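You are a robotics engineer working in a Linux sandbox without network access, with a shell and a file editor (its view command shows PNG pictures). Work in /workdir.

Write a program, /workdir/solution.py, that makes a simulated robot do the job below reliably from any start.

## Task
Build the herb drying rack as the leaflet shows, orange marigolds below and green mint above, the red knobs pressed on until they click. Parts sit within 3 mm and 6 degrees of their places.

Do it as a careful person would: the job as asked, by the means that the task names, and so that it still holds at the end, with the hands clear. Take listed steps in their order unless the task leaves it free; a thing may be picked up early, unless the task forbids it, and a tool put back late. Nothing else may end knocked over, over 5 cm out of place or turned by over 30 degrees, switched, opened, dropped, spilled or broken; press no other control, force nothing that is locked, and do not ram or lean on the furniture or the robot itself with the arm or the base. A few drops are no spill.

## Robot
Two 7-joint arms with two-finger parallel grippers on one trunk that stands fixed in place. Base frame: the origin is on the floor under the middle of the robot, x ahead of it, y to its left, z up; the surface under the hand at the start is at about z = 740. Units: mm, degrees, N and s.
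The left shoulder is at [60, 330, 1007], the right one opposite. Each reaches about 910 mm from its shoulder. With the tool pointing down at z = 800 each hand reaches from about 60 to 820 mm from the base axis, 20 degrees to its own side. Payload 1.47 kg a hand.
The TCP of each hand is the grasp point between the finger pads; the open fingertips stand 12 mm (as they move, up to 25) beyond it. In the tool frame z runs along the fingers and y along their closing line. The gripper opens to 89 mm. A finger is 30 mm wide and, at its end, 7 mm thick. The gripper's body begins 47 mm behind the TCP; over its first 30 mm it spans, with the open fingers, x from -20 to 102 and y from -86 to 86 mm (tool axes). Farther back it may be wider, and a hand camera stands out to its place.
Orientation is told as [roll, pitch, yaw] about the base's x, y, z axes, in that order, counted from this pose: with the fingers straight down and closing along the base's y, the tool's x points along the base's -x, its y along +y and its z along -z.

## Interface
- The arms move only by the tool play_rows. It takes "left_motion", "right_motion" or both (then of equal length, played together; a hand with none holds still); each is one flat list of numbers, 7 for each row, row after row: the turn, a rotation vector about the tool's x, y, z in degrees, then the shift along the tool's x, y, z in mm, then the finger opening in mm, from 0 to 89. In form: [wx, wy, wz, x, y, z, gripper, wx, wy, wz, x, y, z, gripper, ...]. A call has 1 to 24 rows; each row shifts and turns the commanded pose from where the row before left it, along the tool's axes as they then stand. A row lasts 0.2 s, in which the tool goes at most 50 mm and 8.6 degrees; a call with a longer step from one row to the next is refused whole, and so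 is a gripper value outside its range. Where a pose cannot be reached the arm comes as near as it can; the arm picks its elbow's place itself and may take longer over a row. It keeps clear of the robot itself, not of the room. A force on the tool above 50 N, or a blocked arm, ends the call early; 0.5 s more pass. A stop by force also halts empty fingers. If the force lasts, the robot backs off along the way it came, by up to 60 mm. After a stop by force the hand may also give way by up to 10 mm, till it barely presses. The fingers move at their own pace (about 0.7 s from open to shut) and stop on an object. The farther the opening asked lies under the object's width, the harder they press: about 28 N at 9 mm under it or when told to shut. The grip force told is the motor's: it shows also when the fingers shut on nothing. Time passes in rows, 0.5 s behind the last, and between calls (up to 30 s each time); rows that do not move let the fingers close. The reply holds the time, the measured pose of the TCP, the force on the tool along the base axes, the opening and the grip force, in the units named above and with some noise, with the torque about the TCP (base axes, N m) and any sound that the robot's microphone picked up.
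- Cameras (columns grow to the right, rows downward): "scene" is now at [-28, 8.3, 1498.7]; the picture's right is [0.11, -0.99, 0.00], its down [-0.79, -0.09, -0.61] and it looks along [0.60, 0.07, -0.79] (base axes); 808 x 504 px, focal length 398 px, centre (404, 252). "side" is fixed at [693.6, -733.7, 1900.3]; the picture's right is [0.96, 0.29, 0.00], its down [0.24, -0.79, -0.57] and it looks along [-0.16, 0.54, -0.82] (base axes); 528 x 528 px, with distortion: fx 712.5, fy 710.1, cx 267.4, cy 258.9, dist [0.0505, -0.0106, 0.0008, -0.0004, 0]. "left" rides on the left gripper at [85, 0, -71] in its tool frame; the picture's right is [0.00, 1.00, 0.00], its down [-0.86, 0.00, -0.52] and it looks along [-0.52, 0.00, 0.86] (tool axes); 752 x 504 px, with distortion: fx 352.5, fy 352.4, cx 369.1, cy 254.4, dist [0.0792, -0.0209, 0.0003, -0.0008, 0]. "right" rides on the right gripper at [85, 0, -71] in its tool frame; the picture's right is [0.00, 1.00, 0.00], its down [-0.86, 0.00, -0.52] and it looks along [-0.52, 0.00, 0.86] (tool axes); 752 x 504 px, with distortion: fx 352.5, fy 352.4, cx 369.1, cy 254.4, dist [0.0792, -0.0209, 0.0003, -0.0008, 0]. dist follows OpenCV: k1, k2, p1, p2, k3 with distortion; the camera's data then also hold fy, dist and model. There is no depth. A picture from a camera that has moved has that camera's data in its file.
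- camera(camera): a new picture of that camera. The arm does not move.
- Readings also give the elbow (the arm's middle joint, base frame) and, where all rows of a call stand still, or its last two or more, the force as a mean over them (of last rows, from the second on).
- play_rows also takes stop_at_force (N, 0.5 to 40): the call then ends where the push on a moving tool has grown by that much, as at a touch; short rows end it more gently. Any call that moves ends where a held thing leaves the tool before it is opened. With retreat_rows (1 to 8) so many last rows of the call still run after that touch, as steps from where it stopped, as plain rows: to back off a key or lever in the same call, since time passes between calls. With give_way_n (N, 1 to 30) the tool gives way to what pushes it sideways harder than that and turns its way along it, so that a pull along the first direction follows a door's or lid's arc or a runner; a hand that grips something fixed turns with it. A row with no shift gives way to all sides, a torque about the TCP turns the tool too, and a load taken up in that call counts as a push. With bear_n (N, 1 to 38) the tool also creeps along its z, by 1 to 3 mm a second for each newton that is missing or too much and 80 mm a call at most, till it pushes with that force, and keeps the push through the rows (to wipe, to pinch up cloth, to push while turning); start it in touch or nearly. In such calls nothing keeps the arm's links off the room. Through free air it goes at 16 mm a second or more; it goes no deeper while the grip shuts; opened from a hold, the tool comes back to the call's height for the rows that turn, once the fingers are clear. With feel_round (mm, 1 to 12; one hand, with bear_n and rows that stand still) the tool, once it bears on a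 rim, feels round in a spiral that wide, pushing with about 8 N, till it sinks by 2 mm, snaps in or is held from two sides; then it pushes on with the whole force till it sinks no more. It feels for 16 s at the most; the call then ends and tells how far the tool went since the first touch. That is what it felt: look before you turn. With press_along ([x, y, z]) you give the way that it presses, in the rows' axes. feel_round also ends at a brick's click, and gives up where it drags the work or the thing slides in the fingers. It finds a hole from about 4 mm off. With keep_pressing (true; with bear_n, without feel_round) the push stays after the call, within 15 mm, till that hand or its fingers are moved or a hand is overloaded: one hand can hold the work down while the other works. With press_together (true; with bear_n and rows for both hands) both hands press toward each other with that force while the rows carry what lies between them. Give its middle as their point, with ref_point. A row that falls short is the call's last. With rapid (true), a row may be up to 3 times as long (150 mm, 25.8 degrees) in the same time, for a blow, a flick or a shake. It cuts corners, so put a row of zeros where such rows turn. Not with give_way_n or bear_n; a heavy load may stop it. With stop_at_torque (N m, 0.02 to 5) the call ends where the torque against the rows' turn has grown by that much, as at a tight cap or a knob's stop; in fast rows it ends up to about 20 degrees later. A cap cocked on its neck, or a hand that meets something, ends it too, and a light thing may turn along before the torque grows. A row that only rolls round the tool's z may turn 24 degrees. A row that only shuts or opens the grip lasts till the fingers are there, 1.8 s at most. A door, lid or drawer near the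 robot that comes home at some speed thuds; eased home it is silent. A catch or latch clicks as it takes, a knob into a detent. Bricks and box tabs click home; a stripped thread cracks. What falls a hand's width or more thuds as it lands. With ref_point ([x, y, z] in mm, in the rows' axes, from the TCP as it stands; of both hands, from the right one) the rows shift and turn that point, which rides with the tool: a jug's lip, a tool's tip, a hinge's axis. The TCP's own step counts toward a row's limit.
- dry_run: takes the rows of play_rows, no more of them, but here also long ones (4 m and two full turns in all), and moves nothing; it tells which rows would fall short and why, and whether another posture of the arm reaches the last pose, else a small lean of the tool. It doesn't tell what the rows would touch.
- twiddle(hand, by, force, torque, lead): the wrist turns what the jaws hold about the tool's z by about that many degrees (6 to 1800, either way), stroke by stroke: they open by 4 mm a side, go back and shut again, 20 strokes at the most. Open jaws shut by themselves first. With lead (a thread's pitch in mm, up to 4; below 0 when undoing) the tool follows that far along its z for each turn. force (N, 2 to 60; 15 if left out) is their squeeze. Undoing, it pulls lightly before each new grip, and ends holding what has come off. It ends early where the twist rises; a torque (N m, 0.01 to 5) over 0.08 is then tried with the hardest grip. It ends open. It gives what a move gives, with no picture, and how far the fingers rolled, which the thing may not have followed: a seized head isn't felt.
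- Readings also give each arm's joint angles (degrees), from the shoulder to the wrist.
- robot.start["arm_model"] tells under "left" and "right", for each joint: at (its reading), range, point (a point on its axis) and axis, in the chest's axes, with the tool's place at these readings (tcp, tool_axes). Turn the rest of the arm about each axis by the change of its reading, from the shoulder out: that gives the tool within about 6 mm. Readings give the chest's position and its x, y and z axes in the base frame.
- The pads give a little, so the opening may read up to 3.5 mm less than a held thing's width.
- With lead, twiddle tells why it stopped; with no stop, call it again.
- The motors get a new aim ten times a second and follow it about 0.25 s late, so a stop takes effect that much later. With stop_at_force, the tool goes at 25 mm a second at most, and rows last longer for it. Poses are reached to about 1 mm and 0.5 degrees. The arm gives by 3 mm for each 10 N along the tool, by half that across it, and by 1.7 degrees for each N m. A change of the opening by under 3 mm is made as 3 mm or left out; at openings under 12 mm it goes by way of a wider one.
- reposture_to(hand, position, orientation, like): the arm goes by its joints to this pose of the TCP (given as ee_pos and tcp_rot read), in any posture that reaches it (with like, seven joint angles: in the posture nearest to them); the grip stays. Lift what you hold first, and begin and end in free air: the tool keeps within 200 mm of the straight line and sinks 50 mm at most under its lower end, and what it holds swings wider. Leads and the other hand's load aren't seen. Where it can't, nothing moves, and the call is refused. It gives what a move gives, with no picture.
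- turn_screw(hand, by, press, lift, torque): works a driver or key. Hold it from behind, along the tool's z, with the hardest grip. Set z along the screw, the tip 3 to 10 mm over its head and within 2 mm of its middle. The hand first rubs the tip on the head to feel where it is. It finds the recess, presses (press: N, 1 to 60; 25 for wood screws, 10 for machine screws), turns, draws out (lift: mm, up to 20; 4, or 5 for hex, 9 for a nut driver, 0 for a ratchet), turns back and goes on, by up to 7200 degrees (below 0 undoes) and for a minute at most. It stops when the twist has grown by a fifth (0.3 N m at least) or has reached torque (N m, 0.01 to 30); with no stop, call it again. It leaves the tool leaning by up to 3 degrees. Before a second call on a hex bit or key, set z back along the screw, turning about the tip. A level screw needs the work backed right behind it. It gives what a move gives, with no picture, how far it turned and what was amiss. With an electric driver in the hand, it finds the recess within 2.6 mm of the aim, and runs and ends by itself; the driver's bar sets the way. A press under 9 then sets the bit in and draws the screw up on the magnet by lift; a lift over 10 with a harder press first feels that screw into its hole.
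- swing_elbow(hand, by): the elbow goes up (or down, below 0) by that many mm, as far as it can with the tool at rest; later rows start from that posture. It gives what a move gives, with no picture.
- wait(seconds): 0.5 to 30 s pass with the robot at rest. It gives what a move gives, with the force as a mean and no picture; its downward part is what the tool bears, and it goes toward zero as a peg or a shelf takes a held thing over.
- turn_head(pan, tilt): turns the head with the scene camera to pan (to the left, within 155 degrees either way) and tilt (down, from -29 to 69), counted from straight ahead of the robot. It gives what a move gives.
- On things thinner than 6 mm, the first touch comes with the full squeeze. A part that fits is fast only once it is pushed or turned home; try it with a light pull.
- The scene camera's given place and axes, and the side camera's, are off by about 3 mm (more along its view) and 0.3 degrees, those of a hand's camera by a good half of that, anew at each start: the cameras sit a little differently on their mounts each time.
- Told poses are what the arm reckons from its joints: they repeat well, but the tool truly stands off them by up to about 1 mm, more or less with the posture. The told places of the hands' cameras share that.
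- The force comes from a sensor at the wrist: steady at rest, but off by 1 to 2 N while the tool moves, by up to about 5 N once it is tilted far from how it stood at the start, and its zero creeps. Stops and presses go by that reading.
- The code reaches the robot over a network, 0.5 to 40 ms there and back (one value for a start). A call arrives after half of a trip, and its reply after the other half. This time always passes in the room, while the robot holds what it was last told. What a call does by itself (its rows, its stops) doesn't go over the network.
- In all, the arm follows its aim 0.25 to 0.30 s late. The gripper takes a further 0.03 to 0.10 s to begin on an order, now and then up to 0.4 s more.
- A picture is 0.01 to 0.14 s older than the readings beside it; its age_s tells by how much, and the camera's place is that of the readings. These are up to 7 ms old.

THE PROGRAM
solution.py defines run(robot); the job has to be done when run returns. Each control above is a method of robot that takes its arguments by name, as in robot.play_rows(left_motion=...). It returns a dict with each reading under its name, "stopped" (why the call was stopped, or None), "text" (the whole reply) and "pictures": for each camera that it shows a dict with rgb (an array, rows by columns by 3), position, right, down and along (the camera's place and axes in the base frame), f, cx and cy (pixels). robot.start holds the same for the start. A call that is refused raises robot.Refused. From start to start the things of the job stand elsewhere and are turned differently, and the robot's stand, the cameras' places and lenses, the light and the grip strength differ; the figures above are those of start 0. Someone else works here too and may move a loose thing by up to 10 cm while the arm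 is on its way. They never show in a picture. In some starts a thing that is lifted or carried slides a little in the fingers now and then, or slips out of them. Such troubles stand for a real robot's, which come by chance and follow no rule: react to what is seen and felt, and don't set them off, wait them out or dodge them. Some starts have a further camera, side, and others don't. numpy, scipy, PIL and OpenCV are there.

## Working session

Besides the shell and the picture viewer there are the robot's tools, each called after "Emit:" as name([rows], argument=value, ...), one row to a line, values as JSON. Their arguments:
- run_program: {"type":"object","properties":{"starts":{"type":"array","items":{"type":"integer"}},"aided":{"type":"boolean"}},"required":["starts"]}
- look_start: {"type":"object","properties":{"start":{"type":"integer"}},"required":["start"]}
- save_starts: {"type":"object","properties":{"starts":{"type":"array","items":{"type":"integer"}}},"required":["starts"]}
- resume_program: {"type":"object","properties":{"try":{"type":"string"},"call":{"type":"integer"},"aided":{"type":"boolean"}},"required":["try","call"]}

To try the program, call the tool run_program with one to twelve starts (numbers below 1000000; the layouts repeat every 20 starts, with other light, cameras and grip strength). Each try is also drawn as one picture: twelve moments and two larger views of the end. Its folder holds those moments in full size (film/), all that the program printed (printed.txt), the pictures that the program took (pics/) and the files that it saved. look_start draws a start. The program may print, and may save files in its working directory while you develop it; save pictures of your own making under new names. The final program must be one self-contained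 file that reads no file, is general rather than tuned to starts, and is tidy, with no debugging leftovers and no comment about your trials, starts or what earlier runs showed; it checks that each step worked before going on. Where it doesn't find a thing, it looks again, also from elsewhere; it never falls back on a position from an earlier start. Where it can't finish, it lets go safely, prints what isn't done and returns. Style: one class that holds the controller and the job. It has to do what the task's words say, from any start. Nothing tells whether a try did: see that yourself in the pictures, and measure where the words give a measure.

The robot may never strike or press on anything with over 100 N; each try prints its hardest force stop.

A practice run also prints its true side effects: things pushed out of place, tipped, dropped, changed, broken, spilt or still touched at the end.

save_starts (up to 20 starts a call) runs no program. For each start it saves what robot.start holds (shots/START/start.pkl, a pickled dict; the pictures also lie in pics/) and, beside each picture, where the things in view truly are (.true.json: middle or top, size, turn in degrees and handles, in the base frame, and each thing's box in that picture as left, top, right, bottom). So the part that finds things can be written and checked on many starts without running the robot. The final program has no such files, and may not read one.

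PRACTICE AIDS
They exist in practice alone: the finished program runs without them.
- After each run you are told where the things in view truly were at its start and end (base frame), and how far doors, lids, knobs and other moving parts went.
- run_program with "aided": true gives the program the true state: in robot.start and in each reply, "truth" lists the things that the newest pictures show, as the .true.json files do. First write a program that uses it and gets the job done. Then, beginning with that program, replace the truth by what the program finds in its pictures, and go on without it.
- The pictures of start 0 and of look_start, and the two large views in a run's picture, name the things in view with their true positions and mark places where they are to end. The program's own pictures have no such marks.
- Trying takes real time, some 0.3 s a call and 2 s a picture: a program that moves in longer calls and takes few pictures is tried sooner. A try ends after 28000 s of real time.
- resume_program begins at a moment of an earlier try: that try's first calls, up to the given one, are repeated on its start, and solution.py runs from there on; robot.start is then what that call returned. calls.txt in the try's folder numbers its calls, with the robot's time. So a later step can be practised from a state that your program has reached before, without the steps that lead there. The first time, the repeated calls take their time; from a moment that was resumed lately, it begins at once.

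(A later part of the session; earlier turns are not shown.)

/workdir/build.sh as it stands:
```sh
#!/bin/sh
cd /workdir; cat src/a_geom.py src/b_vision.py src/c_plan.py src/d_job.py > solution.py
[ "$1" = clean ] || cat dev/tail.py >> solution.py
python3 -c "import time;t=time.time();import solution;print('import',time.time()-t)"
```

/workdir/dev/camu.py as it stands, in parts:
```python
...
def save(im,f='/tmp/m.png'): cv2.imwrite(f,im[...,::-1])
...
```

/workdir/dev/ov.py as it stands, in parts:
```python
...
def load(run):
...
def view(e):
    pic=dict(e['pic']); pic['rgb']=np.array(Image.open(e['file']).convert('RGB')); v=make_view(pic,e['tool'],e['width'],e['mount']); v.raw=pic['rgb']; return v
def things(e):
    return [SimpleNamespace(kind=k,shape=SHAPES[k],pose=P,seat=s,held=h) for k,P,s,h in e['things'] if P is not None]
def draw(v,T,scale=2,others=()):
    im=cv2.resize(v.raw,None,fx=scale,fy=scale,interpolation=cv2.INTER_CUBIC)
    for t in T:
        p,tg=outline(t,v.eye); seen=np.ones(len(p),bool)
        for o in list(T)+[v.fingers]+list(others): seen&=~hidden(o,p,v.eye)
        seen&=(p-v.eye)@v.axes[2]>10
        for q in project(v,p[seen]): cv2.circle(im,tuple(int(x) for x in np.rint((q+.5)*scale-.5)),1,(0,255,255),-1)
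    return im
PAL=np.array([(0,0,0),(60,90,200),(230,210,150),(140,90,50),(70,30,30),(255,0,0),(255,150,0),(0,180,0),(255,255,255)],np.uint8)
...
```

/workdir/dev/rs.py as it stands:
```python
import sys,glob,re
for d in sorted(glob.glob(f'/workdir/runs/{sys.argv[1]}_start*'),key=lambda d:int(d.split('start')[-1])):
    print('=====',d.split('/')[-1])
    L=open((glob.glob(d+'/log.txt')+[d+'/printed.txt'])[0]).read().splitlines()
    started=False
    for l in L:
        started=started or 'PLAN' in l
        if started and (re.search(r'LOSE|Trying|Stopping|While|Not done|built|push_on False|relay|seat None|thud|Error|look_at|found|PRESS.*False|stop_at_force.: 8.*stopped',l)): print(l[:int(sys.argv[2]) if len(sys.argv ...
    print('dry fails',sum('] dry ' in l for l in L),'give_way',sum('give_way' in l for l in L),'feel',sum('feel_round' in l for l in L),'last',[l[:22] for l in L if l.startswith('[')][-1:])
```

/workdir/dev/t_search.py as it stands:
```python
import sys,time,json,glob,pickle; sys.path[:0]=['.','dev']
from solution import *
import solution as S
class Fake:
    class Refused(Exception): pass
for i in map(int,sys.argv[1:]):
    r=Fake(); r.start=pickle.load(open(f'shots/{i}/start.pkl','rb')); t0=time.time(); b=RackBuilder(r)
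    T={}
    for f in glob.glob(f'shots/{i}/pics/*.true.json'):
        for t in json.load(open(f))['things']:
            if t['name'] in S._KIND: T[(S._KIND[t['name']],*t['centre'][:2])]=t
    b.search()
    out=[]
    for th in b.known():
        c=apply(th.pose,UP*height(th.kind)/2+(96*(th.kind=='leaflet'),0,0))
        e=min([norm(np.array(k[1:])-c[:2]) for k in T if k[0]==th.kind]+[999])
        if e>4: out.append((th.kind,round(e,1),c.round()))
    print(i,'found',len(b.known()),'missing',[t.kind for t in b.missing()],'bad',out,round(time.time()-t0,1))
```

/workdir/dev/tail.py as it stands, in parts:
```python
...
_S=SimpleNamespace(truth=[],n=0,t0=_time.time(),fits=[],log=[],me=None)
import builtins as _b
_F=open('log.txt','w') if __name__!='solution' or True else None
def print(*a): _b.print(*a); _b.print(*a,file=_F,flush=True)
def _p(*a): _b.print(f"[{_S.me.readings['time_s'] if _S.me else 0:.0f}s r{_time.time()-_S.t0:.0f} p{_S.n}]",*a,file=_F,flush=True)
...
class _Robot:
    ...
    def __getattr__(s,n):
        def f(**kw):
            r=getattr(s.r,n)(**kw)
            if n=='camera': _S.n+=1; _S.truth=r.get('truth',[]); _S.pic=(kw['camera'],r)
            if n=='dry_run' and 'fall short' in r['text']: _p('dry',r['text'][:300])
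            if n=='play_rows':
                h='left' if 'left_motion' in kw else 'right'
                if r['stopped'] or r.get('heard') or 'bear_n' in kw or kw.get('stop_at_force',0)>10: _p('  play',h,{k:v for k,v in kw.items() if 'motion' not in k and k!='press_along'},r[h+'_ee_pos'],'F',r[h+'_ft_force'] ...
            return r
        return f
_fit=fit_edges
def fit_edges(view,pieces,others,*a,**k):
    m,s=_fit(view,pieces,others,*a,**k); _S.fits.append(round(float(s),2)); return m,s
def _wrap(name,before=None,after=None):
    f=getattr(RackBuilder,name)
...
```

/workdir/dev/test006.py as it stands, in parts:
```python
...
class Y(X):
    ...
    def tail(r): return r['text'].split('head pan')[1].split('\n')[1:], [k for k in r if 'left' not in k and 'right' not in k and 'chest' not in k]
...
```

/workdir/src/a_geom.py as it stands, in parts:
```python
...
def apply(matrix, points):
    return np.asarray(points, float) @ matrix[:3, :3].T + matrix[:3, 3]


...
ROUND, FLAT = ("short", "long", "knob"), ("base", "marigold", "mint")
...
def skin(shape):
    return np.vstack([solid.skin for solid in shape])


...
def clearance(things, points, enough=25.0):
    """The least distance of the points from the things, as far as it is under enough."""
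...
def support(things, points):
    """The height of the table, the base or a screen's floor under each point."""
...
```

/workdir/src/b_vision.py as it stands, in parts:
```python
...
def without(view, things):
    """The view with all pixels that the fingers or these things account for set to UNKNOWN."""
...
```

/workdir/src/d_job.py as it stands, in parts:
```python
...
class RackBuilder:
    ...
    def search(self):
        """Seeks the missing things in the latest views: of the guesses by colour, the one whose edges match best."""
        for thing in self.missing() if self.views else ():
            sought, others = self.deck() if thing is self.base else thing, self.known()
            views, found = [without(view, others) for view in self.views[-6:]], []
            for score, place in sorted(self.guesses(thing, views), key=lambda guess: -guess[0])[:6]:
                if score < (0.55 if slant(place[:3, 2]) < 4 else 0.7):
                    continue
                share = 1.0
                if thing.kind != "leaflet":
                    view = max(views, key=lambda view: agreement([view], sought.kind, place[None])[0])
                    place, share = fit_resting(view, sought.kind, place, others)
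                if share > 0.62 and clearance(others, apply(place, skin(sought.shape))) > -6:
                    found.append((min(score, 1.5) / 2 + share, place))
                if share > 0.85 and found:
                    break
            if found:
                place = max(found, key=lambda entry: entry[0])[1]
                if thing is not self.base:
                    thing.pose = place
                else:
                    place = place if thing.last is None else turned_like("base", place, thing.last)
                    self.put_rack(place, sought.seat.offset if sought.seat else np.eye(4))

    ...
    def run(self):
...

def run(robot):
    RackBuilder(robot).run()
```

View /workdir/runs/015_start36/film.png

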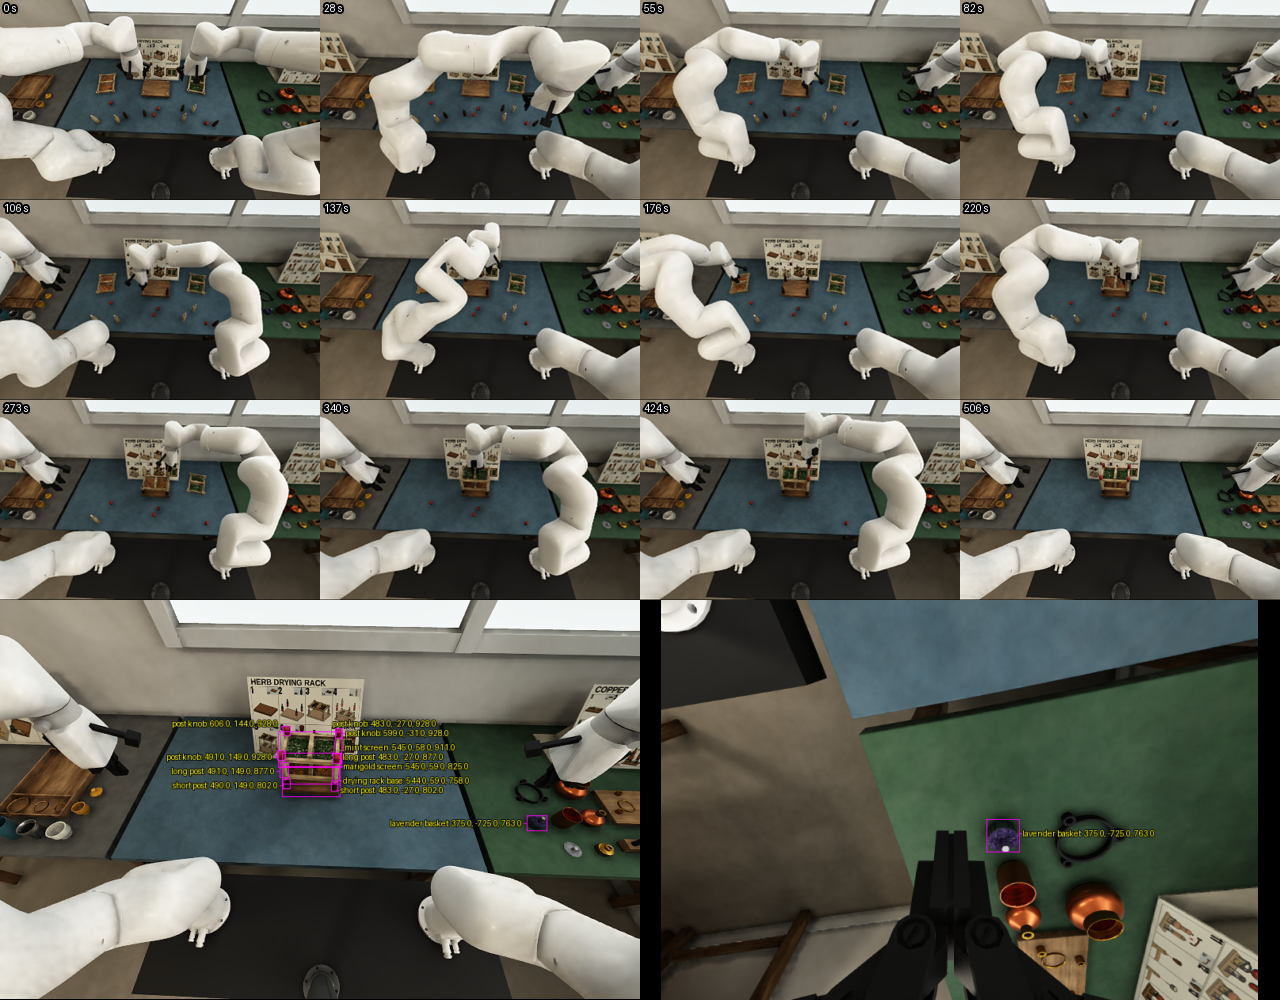

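```bash
cd /workdir; head -32 runs/015_start31/log.txt | cut -c1-160; python3 - <<'E'
import sys; sys.path[:0]=['.','dev']
from ov import *
L=load('015_start31')
print([ (n,e['hand']) for n,e in list(L.items())[:6]])
E
ls runs/015_start31/pics | head
```

```text
[0s r11 p0] found leaflet [634.6   5.1 740. ] sl0.0 yaw3.6 
[0s r11 p0] found base [472.1 194.6 740. ] sl0.0 yaw65.8 
[0s r11 p0] found marigold [525.8 524.4 740. ] sl0.0 yaw72.1 
[0s r11 p0] found mint [499.3 -96.4 740. ] sl0.0 yaw0.2 
[0s r11 p0] found knob [305.9 212.9 740. ] sl0.0 yaw0.0 
[0s r11 p0] found knob [302.  286.3 740. ] sl0.0 yaw-0.0 
[0s r11 p0] found short [346.4 361.4 740. ] sl0.0 yaw0.0 
[0s r11 p0] found long [ 426.4 -203.6  740. ] sl0.0 yaw-0.0 
[0s r11 p0] found long [383.1 480.3 740. ] sl0.0 yaw0.0 
[0s r11 p0] missing ['knob', 'knob', 'short', 'short', 'short', 'long', 'long'] [0.93, 0.98, 0.96, 0.96, 0.96, 0.97, 0.97, 0.99]
[15s r27 p0] missing ['knob', 'knob', 'short', 'short', 'short', 'long', 'long'] []
[19s r32 p1] look_at (330, 420) left [ 370.3  420.  1060.1]
[19s r37 p1] found knob [262.9  46.5 740. ] sl0.0 yaw-0.0 ERR[ 2.9  1.5 -0. ] tt0
[19s r37 p1] found knob [293.7 -39.3 740. ] sl0.0 yaw-0.0 ERR[ 0.7 -0.3 -0. ] tt0
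[19s r37 p1] found short [292.9 158.9 740. ] sl0.0 yaw0.0 ERR[ 1.9 -0.1  0.4] tt0
[19s r37 p1] found long [285.  434.5 740. ] sl0.0 yaw-0.0 ERR[2.  0.5 0. ] tt0
[19s r37 p1] found long [465.4 466.2 740. ] sl0.0 yaw0.0 ERR[ 81.4 -13.8  -0. ] tt0
[19s r37 p1] missing ['short', 'short'] [0.89, 0.94, 0.99, 0.94, 0.05, 0.66, 0.77]
[29s r48 p2] look_at (330, -270) left [ 198.6 -222.  1059.8]
[29s r49 p2] found short [ 349.  -370.5  740. ] sl0.0 yaw-0.0 ERR[-2.   1.5  0.3] tt0
[29s r49 p2] found short [ 246.5 -235.4  740. ] sl0.0 yaw-0.0 ERR[-1.5  0.6  0.3] tt0
[35s r55 p2] PLAN short [292.9 158.9 740. ] seat right cost 0.2 to [383.2 138.1 762. ] twist 220>220 lean 0>0 w21
[40s r62 p3]   measure short True [0.97] [292. 158. 740.] sl0.0 yaw-75.0 ERR[ 1.  -1.   0.4] tt0
[40s r62 p3]   measure knob False [0.0] [302.  286.3 740. ] sl0.0 yaw-0.0 ERR[ 0.  -0.7 -0. ] tt0
[40s r62 p3]   measure knob False [0.0] [262.9  46.5 740. ] sl0.0 yaw-0.0 ERR[ 2.9  1.5 -0. ] tt0
[44s r68 p4]   measure short True [0.98] [291.8 158.3 740. ] sl0.0 yaw-75.0 ERR[ 0.8 -0.7  0.4] tt0
[44s r68 p4]   measure knob False [0.0] [302.  286.3 740. ] sl0.0 yaw-0.0 ERR[ 0.  -0.7 -0. ] tt0
[44s r68 p4]   measure knob False [0.0] [262.9  46.5 740. ] sl0.0 yaw-0.0 ERR[ 2.9  1.5 -0. ] tt0
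[52s r80 p5]   load True [1.0, 1.0] grip [ 1.  -0.1 52.4] axis[-0.6  0.4] ERR[ 0.4 -1.  -0.1] tt0
[52s r80 p5]   rack [0.93] [383.7 136.8 762. ] sl0.0 yaw65.4 ERR[ 1.1 -2.4  0.5] tt0 dyaw-0.6
[54s r88 p5]   play right {'bear_n': 7} [383.6, 136.9, 814.8] F [-1.6, -3.0, 8.1] w 20.6 None None
[57s r90 p6]   load True [0.94, 0.94] grip [ 1.4  0.2 52.3] axis[-0.6  0.4] ERR[ 1.1 -1.2 -0.2] tt1
[(1, 'left'), (2, 'left'), (3, 'right'), (4, 'right'), (5, 'right'), (6, 'right')]
000_left.json
000_left.png
000_right.json
000_right.png
000_scene.json
000_scene.png
000_side.json
000_side.png
009_left.json
009_left.png
```

```bash
cd /workdir; python3 - <<'E'
import sys; sys.path[:0]=['.','dev']
from ov import *
L=load('015_start31')
v=view(L[1]); im=draw(v,[t for t in things(L[2]) if t.kind!='leaflet'],1.5)
c=cv2.resize(PAL[v.colours],None,fx=1.5,fy=1.5,interpolation=cv2.INTER_NEAREST)
Image.fromarray(np.vstack([im,c])).save('/tmp/m.png')
E
```

```text
(no output)
```

View /tmp/m.png

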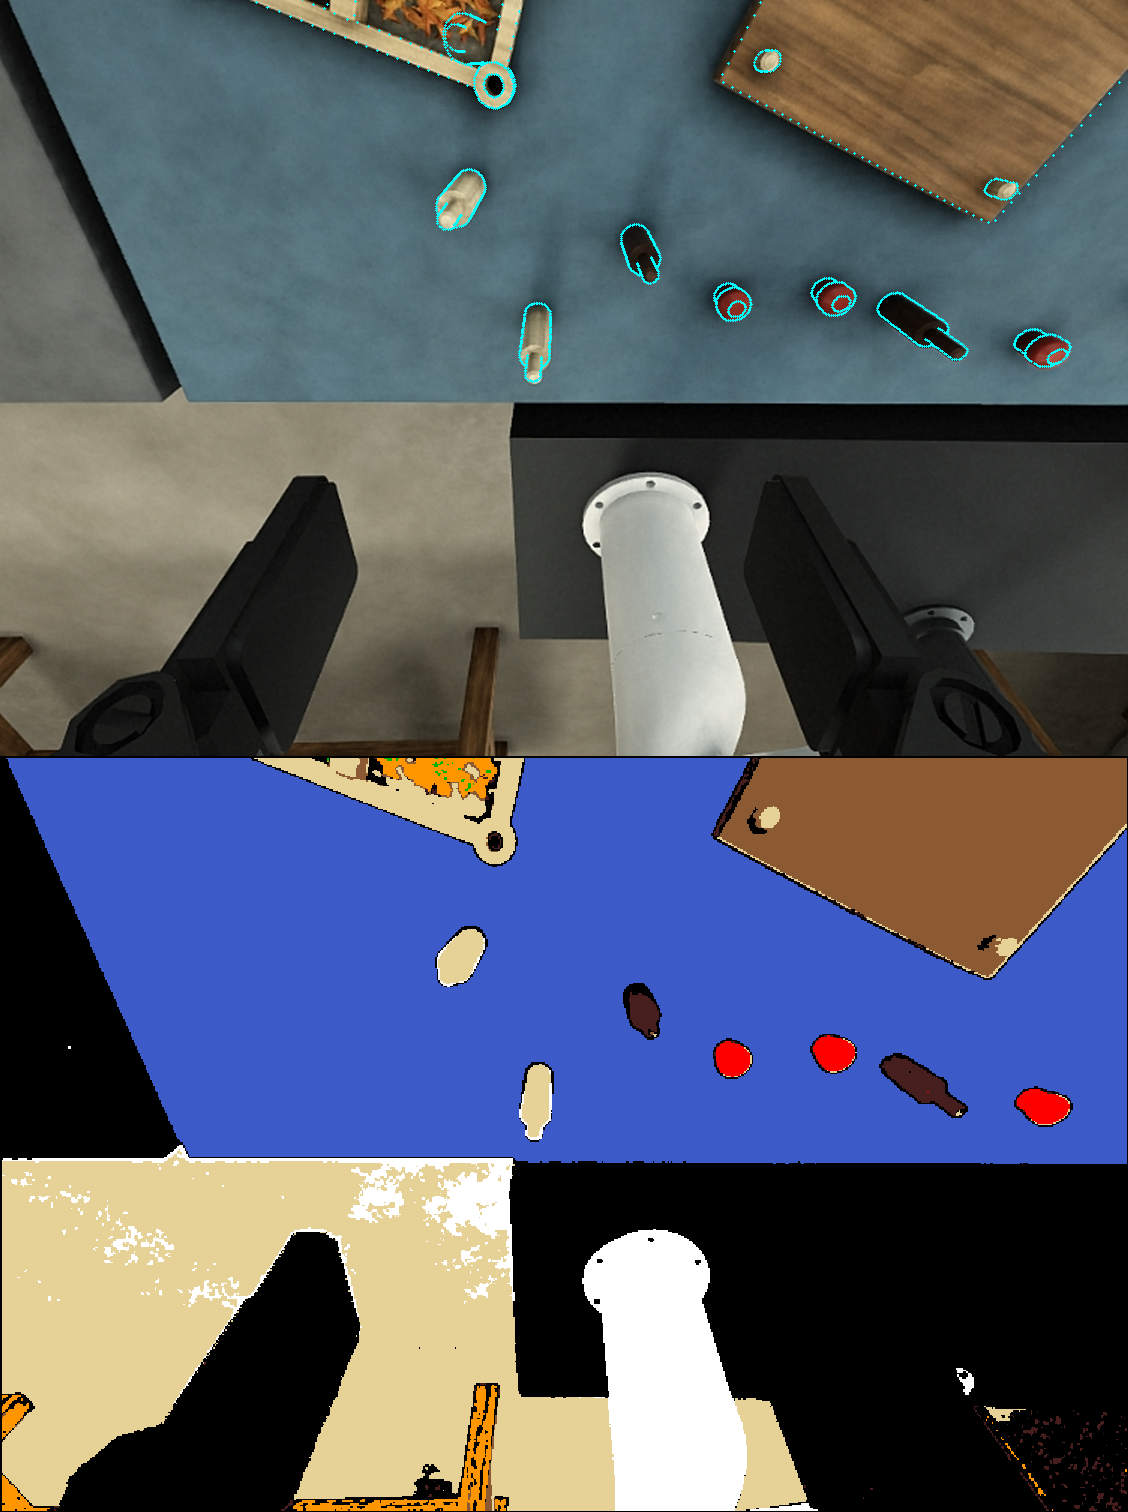

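```bash
cd /workdir; grep -h "missing" runs/01[345]_start*/log.txt | grep -o "\[[0-9., ]*\]$" | tr -d '[] ' | tr ',' '\n' | grep . | sort -n | awk '{printf "%s ",$1}' | fold -w 200 | head -3; echo; for s in 0 3; do grep -B3 -A3 "slipped" runs/012_start$s/printed.txt | cut -c1-250; done
```

```text
0.02 0.03 0.03 0.05 0.05 0.06 0.07 0.07 0.07 0.1 0.1 0.1 0.13 0.14 0.14 0.15 0.15 0.16 0.23 0.23 0.24 0.28 0.28 0.3 0.32 0.33 0.33 0.35 0.37 0.38 0.39 0.4 0.4 0.4 0.4 0.41 0.41 0.41 0.41 0.42 0.42 0.4
2 0.42 0.42 0.42 0.43 0.43 0.43 0.43 0.44 0.44 0.44 0.45 0.46 0.46 0.48 0.48 0.48 0.48 0.49 0.49 0.49 0.5 0.5 0.5 0.5 0.5 0.5 0.5 0.5 0.5 0.51 0.53 0.53 0.53 0.53 0.53 0.54 0.54 0.54 0.54 0.56 0.56 0.
57 0.57 0.66 0.68 0.74 0.75 0.75 0.75 0.75 0.76 0.76 0.76 0.76 0.76 0.76 0.77 0.77 0.77 0.77 0.77 0.78 0.78 0.79 0.79 0.79 0.79 0.79 0.79 0.8 0.8 0.8 0.8 0.8 0.8 0.8 0.81 0.81 0.81 0.81 0.81 0.82 0.82

[270s r529 p50]   measure mint True [0.96] [ 596.2 -169.1  740. ] sl0.0 yaw-77.0 ERR[0.2 0.9 0. ] tt0 dyaw0.0
[271s r536 p50]   play left {} [590.0, -170.7, 930.1] F [-0.5, 0.0, -0.8] w 0.0 stopped in row 6 (left hand): the held thing left the tool; the commanded pose is now the  None
[274s r536 p50] LOSE mint [ 594.8 -169.   894.3] sl0.2 yaw-77.0
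Trying again: a mint screen slipped out of the fingers.
[274s r537 p50] missing ['mint'] []
[283s r551 p51] look_at [ 594.8 -169. ] right [ 564.  -142.9 1059.8]
[283s r552 p51] found mint [ 594.6 -170.4  740. ] sl0.0 yaw103.0 ERR[-0.4 -0.4  0. ] tt0 dyaw0.0
[218s r402 p36]   measure long True [0.99] [ 298.6 -169.4  740. ] sl0.0 yaw0.0 ERR[ 0.6 -0.4  0. ] tt0
[221s r410 p36]   play left {} [380.1, -65.3, 936.3] F [-0.1, -0.2, -0.4] w 0.0 stopped in row 6 (left hand): the held thing left the tool; the commanded pose is now the  thud
[223s r410 p36] LOSE long [381.  -64.8 866. ] sl0.1 yaw13.4
Trying again: a long post slipped out of the fingers.
[224s r412 p36] missing ['long'] []
[225s r416 p37] look_at [381.  -64.8] left [ 343.4  -78.5 1060. ]
[225s r416 p37] missing ['long'] []
```

```bash
cd /workdir; python3 - <<'E'
s=open('src/d_job.py').read()
old=s[s.index("                if share > 0.62 and clearance(others"):s.index("                if share > 0.85 and found")]
new='''                sunk = support(others, place[None, :3, 3])[0] > place[2, 3] + 3
                if share > least and not sunk and clearance(others, apply(place, skin(sought.shape))) > -6:
                    found.append((min(score, 1.5) / 2 + share, place))
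'''
s=s.replace(old,new)
s=s.replace('''            views, found = [without(view, others) for view in self.views[-6:]], []
''','''            views, found = [without(view, others) for view in self.views[-6:]], []
            least = 0.8 if thing.kind in ROUND and thing.last is None and len(self.views) < 7 else 0.62
''')
open('src/d_job.py','w').write(s)
s=open('dev/tail.py').read()
s=s.replace('''        def f(**kw):
            r=getattr(s.r,n)(**kw)
''','''        def f(**kw):
            me=_S.me
            if _DROP and n=='play_rows' and me and me.load and len(kw)==1:
                key=next(iter(kw)); R=np.array(kw[key]).reshape(-1,7); ld=me.load
                if not hasattr(ld,'drop'): ld.drop=_S.rng.integers(2,22) if _S.rng.random()<_DROP and _S.drops<4 else 1e9
                if ld.drop<len(R):
                    k=int(ld.drop); R=R[:k+3][:24].copy(); R[k:,6]=min(ld.width+22,89); _S.drops+=1; ld.drop=1e9
                    s.r.play_rows(**{key:R.ravel().tolist()}); r=s.r.play_rows(**{key:[0]*6+[R[-1,6]]}); r=s.r.play_rows(**{key:[0]*7})
                    _p('DROPPED',ld.part.kind,r[ld.hand+'_ee_pos'])
                    return r
                ld.drop-=len(R)
            r=getattr(s.r,n)(**kw)
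''')
s=s.replace("import builtins as _b\n","import builtins as _b\n_DROP=0.0\n")
s=s.replace("def run(robot):\n","def run(robot):\n    _S.rng=np.random.default_rng(int(robot.start['pictures']['left']['rgb'].sum())); _S.drops=0\n")
open('dev/tail.py','w').write(s)
s=open('dev/rs.py').read()
s=s.replace("LOSE|","LOSE|DROPPED|")
open('dev/rs.py','w').write(s)
E
sed -i 's/^_DROP=.*/_DROP=0.3/' dev/tail.py; ./build.sh; python3 dev/t_search.py 11 1
```

```text
import 0.7481353282928467
11 found 11 missing ['knob', 'knob', 'short', 'short', 'long'] bad [] 11.5
1 found 13 missing ['knob', 'short', 'long'] bad [] 12.9
```

Emit:
run_program(starts=[40,41,42,43,44,45,46,47], aided=true)

```text
start 40: the program ran to its end; ended at 585 s after 296 calls; force stops 0; side effects: none; picture: runs/016_start40/film.png
truly, at the start (base frame, mm): drying rack base middle [609.0, 178.0, 758.0], turned 120.0 degrees; marigold screen middle [726.0, 425.0, 753.0], turned 161.0 degrees; mint screen middle [596.0, -170.0, 753.0], turned -77.0 degrees; short post middle [418.0, 126.0, 780.0], turned -42.0 degrees; long post middle [489.0, 419.0, 789.0], turned -121.0 degrees; short post middle [425.0, 202.0, 780.0], turned 36.0 degrees; long post middle [417.0, -114.0, 789.0], turned -104.0 degrees; short post middle [441.0, 300.0, 780.0], turned -68.0 degrees; long post middle [548.0, 418.0, 789.0], turned -113.0 degrees; short post middle [641.0, 7.0, 780.0], turned 88.0 degrees; long post middle [555.0, -347.0, 789.0], turned -56.0 degrees; post knob middle [427.0, -281.0, 754.0], turned 136.0 degrees; post knob middle [407.0, 79.0, 754.0], turned -176.0 degrees; post knob middle [350.0, 150.0, 754.0], turned 32.0 degrees; post knob middle [414.0, -25.0, 754.0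], turned 168.0 degrees
truly, at the end (base frame, mm): drying rack base middle [609.0, 178.0, 758.0], turned 120.0 degrees; marigold screen middle [610.0, 178.0, 825.0], turned 120.0 degrees; mint screen middle [609.0, 178.0, 911.0], turned -60.0 degrees; short post middle [603.0, 73.0, 802.0], turned -42.0 degrees; long post middle [516.0, 226.0, 877.0], turned -151.0 degrees; short post middle [515.0, 226.0, 802.0], turned -79.0 degrees; long post middle [704.0, 130.0, 877.0], turned -75.0 degrees; short post middle [616.0, 283.0, 802.0], turned -69.0 degrees; long post middle [616.0, 283.0, 877.0], turned -128.0 degrees; short post middle [703.0, 130.0, 802.0], turned 103.0 degrees; long post middle [603.0, 72.0, 877.0], turned -12.0 degrees; post knob middle [427.0, -281.0, 754.0], turned 136.0 degrees; post knob middle [407.0, 79.0, 754.0], turned -176.0 degrees; post knob middle [350.0, 150.0, 754.0], turned 32.0 degrees; post knob middle [414.0, -25.0, 754.0], turned 168.0 degrees; lavender basket middle [475.0, -725.0, 763.0], turned -90.0 degrees
Trying again: a short post slipped out of the fingers.
Trying again: a short post slipped out of the fingers.
Trying again: the rack is not where it was.
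Stopping: the base is nowhere to be seen.
Not done: a mint screen is not on; a knob is not on; a knob is not on; a knob is not on; a knob is not on.

start 41: the program ran to its end; ended at 534 s after 309 calls; force stops 0; side effects: none; picture: runs/016_start41/film.png
truly, at the start (base frame, mm): drying rack base middle [553.0, 117.0, 758.0], turned 16.0 degrees; marigold screen middle [637.0, 385.0, 753.0], turned -95.0 degrees; mint screen middle [585.0, -214.0, 753.0], turned -71.0 degrees; short post middle [423.0, 536.0, 780.0], turned 35.0 degrees; long post middle [440.0, 391.0, 789.0], turned -85.0 degrees; short post middle [337.0, 68.0, 780.0], turned -49.0 degrees; long post middle [403.0, -89.0, 789.0], turned -65.0 degrees; short post middle [399.0, 77.0, 780.0], turned 175.0 degrees; long post middle [483.0, 464.0, 789.0], turned -124.0 degrees; short post middle [650.0, -16.0, 780.0], turned -140.0 degrees; long post middle [367.0, -255.0, 789.0], turned -87.0 degrees; post knob middle [363.0, 425.0, 754.0], turned 11.0 degrees; post knob middle [494.0, 329.0, 754.0], turned 152.0 degrees; post knob middle [399.0, 199.0, 754.0], turned 99.0 degrees; post knob middle [286.0, 65.0, 754.0], turned 140.0 degrees; leaflet middle [820.0, 48.0, 873.0], turned -91.0 degrees
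truly, at the end (base frame, mm): drying rack base middle [553.0, 117.0, 758.0], turned 16.0 degrees; marigold screen middle [554.0, 117.0, 825.0], turned -164.0 degrees; mint screen middle [554.0, 117.0, 911.0], turned 16.0 degrees; short post middle [621.0, 197.0, 802.0], turned -17.0 degrees; long post middle [453.0, 148.0, 877.0], turned -114.0 degrees; short post middle [453.0, 148.0, 802.0], turned -62.0 degrees; long post middle [485.0, 36.0, 877.0], turned -48.0 degrees; short post middle [485.0, 36.0, 802.0], turned 176.0 degrees; long post middle [622.0, 197.0, 877.0], turned -151.0 degrees; short post middle [654.0, 86.0, 802.0], turned -124.0 degrees; long post middle [654.0, 86.0, 877.0], turned -45.0 degrees; post knob middle [622.0, 197.0, 928.0], turned -14.0 degrees; post knob middle [654.0, 86.0, 928.0], turned 123.0 degrees; post knob middle [453.0, 148.0, 928.0], turned 100.0 degrees; post knob middle [485.0, 37.0, 928.0], turned 156.0 degrees; lavender basket middle [424.0, -725.0, 763.0], turned -90.0 degrees
Trying again: a short post slipped out of the fingers.
The rack is built.

start 42: the program ran to its end; ended at 894 s after 377 calls; force stops 0; side effects: none; picture: runs/016_start42/film.png
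truly, at the start (base frame, mm): drying rack base middle [488.0, 72.0, 758.0], turned 176.0 degrees; marigold screen middle [616.0, 492.0, 753.0], turned 11.0 degrees; mint screen middle [582.0, -279.0, 753.0], turned 27.0 degrees; short post middle [581.0, 234.0, 780.0], turned -56.0 degrees; long post middle [427.0, 471.0, 789.0], turned -78.0 degrees; short post middle [273.0, 52.0, 780.0], turned -96.0 degrees; long post middle [529.0, -68.0, 789.0], turned -77.0 degrees; short post middle [341.0, 292.0, 780.0], turned -15.0 degrees; long post middle [405.0, 394.0, 789.0], turned -63.0 degrees; short post middle [514.0, 235.0, 780.0], turned -79.0 degrees; long post middle [417.0, -125.0, 789.0], turned -104.0 degrees; post knob middle [413.0, 202.0, 754.0], turned -12.0 degrees; post knob middle [631.0, 220.0, 754.0], turned -81.0 degrees; post knob middle [360.0, -50.0, 754.0], turned -86.0 degrees; post knob middle [618.0, -43.0, 754.0], turned 41.0 degrees; leaflet middle [776.0, 147.0, 873.0], turned -86.0 degrees
truly, at the end (base frame, mm): drying rack base middle [488.0, 71.0, 758.0], turned 176.0 degrees; marigold screen middle [489.0, 72.0, 825.0], turned -4.0 degrees; mint screen middle [489.0, 71.0, 911.0], turned -4.0 degrees; short post middle [580.0, 123.0, 802.0], turned -60.0 degrees; long post middle [581.0, 123.0, 877.0], turned -127.0 degrees; short post middle [397.0, 19.0, 802.0], turned -85.0 degrees; long post middle [573.0, 8.0, 877.0], turned -71.0 degrees; short post middle [405.0, 135.0, 802.0], turned -34.0 degrees; long post middle [405.0, 135.0, 877.0], turned -96.0 degrees; short post middle [573.0, 8.0, 802.0], turned -98.0 degrees; long post middle [397.0, 19.0, 877.0], turned -92.0 degrees; post knob middle [405.0, 135.0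, 928.0], turned 3.0 degrees; post knob middle [581.0, 123.0, 928.0], turned -70.0 degrees; post knob middle [397.0, 19.0, 928.0], turned -73.0 degrees; post knob middle [573.0, 8.0, 928.0], turned 67.0 degrees; lavender basket middle [424.0, -675.0, 763.0], turned -90.0 degrees
Trying again: a mint screen slipped out of the fingers.
Trying again: a knob slipped out of the fingers.
The rack is built.

start 43: the program ran to its end; ended at 735 s after 306 calls; force stops 0; side effects: none; picture: runs/016_start43/film.png
truly, at the start (base frame, mm): drying rack base middle [520.0, 112.0, 758.0], turned -95.0 degrees; marigold screen middle [551.0, 470.0, 753.0], turned 79.0 degrees; mint screen middle [545.0, -269.0, 753.0], turned 180.0 degrees; short post middle [277.0, 406.0, 780.0], turned -6.0 degrees; long post middle [413.0, 436.0, 789.0], turned -96.0 degrees; short post middle [318.0, -101.0, 780.0], turned -148.0 degrees; long post middle [446.0, -28.0, 789.0], turned -71.0 degrees; short post middle [641.0, 230.0, 780.0], turned -36.0 degrees; long post middle [358.0, 493.0, 789.0], turned -60.0 degrees; short post middle [344.0, 218.0, 780.0], turned -119.0 degrees; long post middle [298.0, -169.0, 789.0], turned -97.0 degrees; post knob middle [395.0, -35.0, 754.0], turned -150.0 degrees; post knob middle [409.0, 267.0, 754.0], turned 155.0 degrees; post knob middle [340.0, 7.0, 754.0], turned -115.0 degrees; post knob middle [278.0, 204.0, 754.0], turned -180.0 degrees; leaflet middle [796.0, 26.0, 873.0], turned -88.0 degrees
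truly, at the end (base frame, mm): drying rack base middle [520.0, 112.0, 758.0], turned -95.0 degrees; marigold screen middle [520.0, 112.0, 825.0], turned 85.0 degrees; mint screen middle [522.0, 89.0, 890.0], turned 85.0 degrees; short post middle [469.0, 204.0, 802.0], turned 33.0 degrees; long post middle [585.0, 195.0, 877.0], turned -131.0 degrees; short post middle [455.0, 29.0, 803.0], turned -122.0 degrees; long post middle [574.0, 19.0, 878.0], turned -62.0 degrees; short post middle [585.0, 195.0, 802.0], turned -41.0 degrees; long post middle [469.0, 205.0, 877.0], turned -110.0 degrees; short post middle [571.0, 20.0, 803.0], turned -153.0 degrees; long post middle [452.0, 29.0, 878.0], turned -70.0 degrees; post knob middle [395.0, -35.0, 754.0], turned -150.0 degrees; post knob middle [409.0, 267.0, 754.0], turned 155.0 degrees; post knob middle [340.0, 7.0, 754.0], turned -115.0 degrees; post knob middle [278.0, 204.0, 754.0], turned -180.0 degrees; lavender basket middle [425.0, -675.0, 763.0], turned -90.0 degrees
Trying again: a short post slipped out of the fingers.
Trying again: a long post slipped out of the fingers.
Trying again: a mint screen slipped out of the fingers.
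Stopping: the mint screen is nowhere to be seen.
Not done: a mint screen is not on; a knob is not on; a knob is not on; a knob is not on; a knob is not on.

start 44: the program ran to its end; ended at 709 s after 319 calls; force stops 0; side effects: dr low0 on the floor; picture: runs/016_start44/film.png
truly, at the start (base frame, mm): drying rack base middle [553.0, 173.0, 758.0], turned 79.0 degrees; marigold screen middle [618.0, 453.0, 753.0], turned 26.0 degrees; mint screen middle [616.0, -89.0, 753.0], turned 5.0 degrees; short post middle [414.0, 84.0, 780.0], turned -5.0 degrees; long post middle [450.0, 469.0, 789.0], turned -111.0 degrees; short post middle [428.0, -227.0, 780.0], turned 154.0 degrees; long post middle [450.0, -182.0, 789.0], turned -102.0 degrees; short post middle [693.0, 249.0, 780.0], turned -89.0 degrees; long post middle [448.0, 411.0, 789.0], turned -127.0 degrees; short post middle [379.0, -90.0, 780.0], turned 43.0 degrees; long post middle [506.0, -213.0, 789.0], turned -97.0 degrees; post knob middle [447.0, 550.0, 754.0], turned 108.0 degrees; post knob middle [466.0, 351.0, 754.0], turned -159.0 degrees; post knob middle [369.0, 381.0, 754.0], turned 179.0 degrees; post knob middle [366.0, 67.0, 754.0], turned -94.0 degrees
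truly, at the end (base frame, mm): drying rack base middle [553.0, 173.0, 758.0], turned 79.0 degrees; marigold screen middle [618.0, 453.0, 753.0], turned 26.0 degrees; mint screen middle [616.0, -89.0, 753.0], turned 5.0 degrees; short post middle [203.0, 188.0, 11.0], turned -2.0 degrees; long post middle [450.0, 469.0, 789.0], turned -111.0 degrees; short post middle [479.0, 97.0, 802.0], turned -164.0 degrees; long post middle [450.0, -182.0, 789.0], turned -102.0 degrees; short post middle [626.0, 249.0, 802.0], turned -84.0 degrees; long post middle [448.0, 411.0, 789.0], turned -127.0 degrees; short post middle [593.0, 76.0, 802.0], turned 52.0 degrees; long post middle [506.0, -213.0, 789.0], turned -97.0 degrees; post knob middle [447.0, 550.0, 754.0], turned 108.0 degrees; post knob middle [466.0, 351.0, 754.0], turned -159.0 degrees; post knob middle [369.0, 381.0, 754.0], turned 179.0 degrees; post knob middle [366.0, 67.0, 754.0], turned -94.0 degrees; leaflet middle [873.0, 131.0, 873.0], turned -89.0 degrees
Trying again: a short post slipped out of the fingers.
Trying again: a short post is not where it was.
Trying again: a short post slipped out of the fingers.
Trying again: a short post slipped out of the fingers.
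Stopping: no arm can bring a short post to its place.
Not done: a short post is not on; a marigold screen is not on; a long post is not on; a long post is not on; a long post is not on; a long post is not on; a mint screen is not on; a knob is not on; a knob is not on; a knob is not on; a knob is not on.

start 45: the program ran to its end; ended at 702 s after 285 calls; force stops 0; side effects: none; picture: runs/016_start45/film.png
truly, at the start (base frame, mm): drying rack base middle [567.0, 183.0, 758.0], turned -74.0 degrees; marigold screen middle [548.0, 472.0, 753.0], turned -99.0 degrees; mint screen middle [624.0, -203.0, 753.0], turned -164.0 degrees; short post middle [408.0, 75.0, 780.0], turned -155.0 degrees; long post middle [381.0, 468.0, 789.0], turned -66.0 degrees; short post middle [336.0, -20.0, 780.0], turned 56.0 degrees; long post middle [417.0, -172.0, 789.0], turned -71.0 degrees; short post middle [325.0, 364.0, 780.0], turned 28.0 degrees; long post middle [379.0, 544.0, 789.0], turned -78.0 degrees; short post middle [415.0, -84.0, 780.0], turned -173.0 degrees; long post middle [456.0, -276.0, 789.0], turned -89.0 degrees; post knob middle [288.0, 98.0, 754.0], turned 173.0 degrees; post knob middle [406.0, 363.0, 754.0], turned -103.0 degrees; post knob middle [435.0, 187.0, 754.0], turned 1.0 degrees; post knob middle [332.0, 265.0, 754.0], turned -89.0 degrees
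truly, at the end (base frame, mm): drying rack base middle [567.0, 183.0, 758.0], turned -74.0 degrees; marigold screen middle [567.0, 183.0, 825.0], turned -74.0 degrees; mint screen middle [612.0, 15.0, 802.0], turned -110.0 degrees; short post middle [486.0, 252.0, 802.0], turned -125.0 degrees; long post middle [486.0, 252.0, 877.0], turned -95.0 degrees; short post middle [535.0, 83.0, 802.0], turned 41.0 degrees; long post middle [647.0, 115.0, 877.0], turned -36.0 degrees; short post middle [598.0, 284.0, 803.0], turned 14.0 degrees; long post middle [598.0, 284.0, 877.0], turned -123.0 degrees; short post middle [646.0, 115.0, 803.0], turned 150.0 degrees; long post middle [535.0, 83.0, 877.0], turned -57.0 degrees; post knob middle [288.0, 98.0, 754.0], turned 173.0 degrees; post knob middle [406.0, 363.0, 754.0], turned -103.0 degrees; post knob middle [435.0, 187.0, 754.0], turned 1.0 degrees; post knob middle [332.0, 265.0, 754.0], turned -89.0 degrees; lavender basket middle [425.0, -675.0, 763.0], turned -90.0 degrees
Trying again: a short post slipped out of the fingers.
Trying again: a mint screen slipped out of the fingers.
Stopping: the mint screen is nowhere to be seen.
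Not done: a mint screen is not on; a knob is not on; a knob is not on; a knob is not on; a knob is not on.

start 46: the program ran to its end; ended at 1202 s after 667 calls; force stops 0; side effects: dr knob0 on the floor; picture: runs/016_start46/film.png
truly, at the start (base frame, mm): drying rack base middle [619.0, 140.0, 758.0], turned -90.0 degrees; marigold screen middle [826.0, 460.0, 753.0], turned -174.0 degrees; mint screen middle [699.0, -166.0, 753.0], turned 92.0 degrees; short post middle [453.0, 311.0, 780.0], turned 140.0 degrees; long post middle [627.0, 406.0, 789.0], turned -62.0 degrees; short post middle [429.0, -56.0, 780.0], turned -97.0 degrees; long post middle [391.0, -101.0, 789.0], turned -58.0 degrees; short post middle [497.0, 139.0, 780.0], turned 134.0 degrees; long post middle [503.0, 465.0, 789.0], turned -106.0 degrees; short post middle [560.0, -67.0, 780.0], turned -3.0 degrees; long post middle [530.0, -208.0, 789.0], turned -86.0 degrees; post knob middle [466.0, 77.0, 754.0], turned 76.0 degrees; post knob middle [681.0, -17.0, 754.0], turned 175.0 degrees; post knob middle [622.0, 329.0, 754.0], turned -15.0 degrees; post knob middle [421.0, -154.0, 754.0], turned 54.0 degrees
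truly, at the end (base frame, mm): drying rack base middle [620.0, 140.0, 758.0], turned -90.0 degrees; marigold screen middle [620.0, 140.0, 825.0], turned -90.0 degrees; mint screen middle [620.0, 140.0, 911.0], turned 90.0 degrees; short post middle [562.0, 228.0, 802.0], turned 124.0 degrees; long post middle [678.0, 228.0, 877.0], turned -77.0 degrees; short post middle [562.0, 52.0, 802.0], turned -81.0 degrees; long post middle [678.0, 52.0, 877.0], turned -28.0 degrees; short post middle [678.0, 228.0, 802.0], turned 149.0 degrees; long post middle [562.0, 228.0, 877.0], turned -136.0 degrees; short post middle [678.0, 52.0, 803.0], turned 12.0 degrees; long post middle [562.0, 52.0, 877.0], turned -72.0 degrees; post knob middle [648.0, -1.0, 14.0], turned 68.0 degrees; post knob middle [678.0, 228.0, 928.0], turned -171.0 degrees; post knob middle [562.0, 228.0, 928.0], turned -30.0 degrees; post knob middle [562.0, 52.0, 928.0], turned 83.0 degrees; lavender basket middle [525.0, -675.0, 763.0], turned -90.0 degrees
Trying again: a marigold screen slipped out of the fingers.
Trying again: a knob slipped out of the fingers.
Stopping: the knob is nowhere to be seen.
Not done: a knob is not on.

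start 47: the program ran to its end; ended at 774 s after 426 calls; force stops 0; side effects: none; picture: runs/016_start47/film.png
truly, at the start (base frame, mm): drying rack base middle [560.0, 126.0, 758.0], turned 73.0 degrees; marigold screen middle [553.0, 443.0, 753.0], turned -72.0 degrees; mint screen middle [692.0, -260.0, 753.0], turned 6.0 degrees; short post middle [513.0, 293.0, 780.0], turned 119.0 degrees; long post middle [411.0, 275.0, 789.0], turned -57.0 degrees; short post middle [580.0, -103.0, 780.0], turned -30.0 degrees; long post middle [345.0, -230.0, 789.0], turned -127.0 degrees; short post middle [395.0, 160.0, 780.0], turned -92.0 degrees; long post middle [365.0, 368.0, 789.0], turned -122.0 degrees; short post middle [352.0, -15.0, 780.0], turned 32.0 degrees; long post middle [384.0, -289.0, 789.0], turned -72.0 degrees; post knob middle [397.0, 214.0, 754.0], turned 0.0 degrees; post knob middle [411.0, 33.0, 754.0], turned 74.0 degrees; post knob middle [304.0, 350.0, 754.0], turned -6.0 degrees; post knob middle [625.0, -93.0, 754.0], turned -22.0 degrees
truly, at the end (base frame, mm): drying rack base middle [560.0, 126.0, 758.0], turned 73.0 degrees; marigold screen middle [561.0, 126.0, 825.0], turned -107.0 degrees; mint screen middle [561.0, 126.0, 911.0], turned 72.0 degrees; short post middle [642.0, 193.0, 802.0], turned 117.0 degrees; long post middle [642.0, 193.0, 877.0], turned -60.0 degrees; short post middle [589.0, 25.0, 802.0], turned -19.0 degrees; long post middle [479.0, 60.0, 877.0], turned -95.0 degrees; short post middle [532.0, 228.0, 802.0], turned -80.0 degrees; long post middle [532.0, 228.0, 877.0], turned -138.0 degrees; short post middle [479.0, 60.0, 802.0], turned 30.0 degrees; long post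 middle [590.0, 25.0, 877.0], turned -28.0 degrees; post knob middle [532.0, 228.0, 928.0], turned 13.0 degrees; post knob middle [590.0, 25.0, 928.0], turned 86.0 degrees; post knob middle [479.0, 60.0, 928.0], turned -65.0 degrees; post knob middle [689.0, 91.0, 752.0], turned 102.0 degrees; leaflet middle [824.0, 116.0, 873.0], turned -91.0 degrees
Trying again: a long post slipped out of the fingers.
Trying again: a long post slipped out of the fingers.
Trying again: a long post slipped out of the fingers.
Trying again: a knob slipped out of the fingers.
Trying again: a knob is not where it was.
Trying again: a knob is not where it was.
Trying again: a knob is not where it was.
Trying again: no arm can press on a knob.
Trying again: a knob is not where it was.
Stopping: no arm can bring a knob to its place.
Not done: a knob is not on.
```

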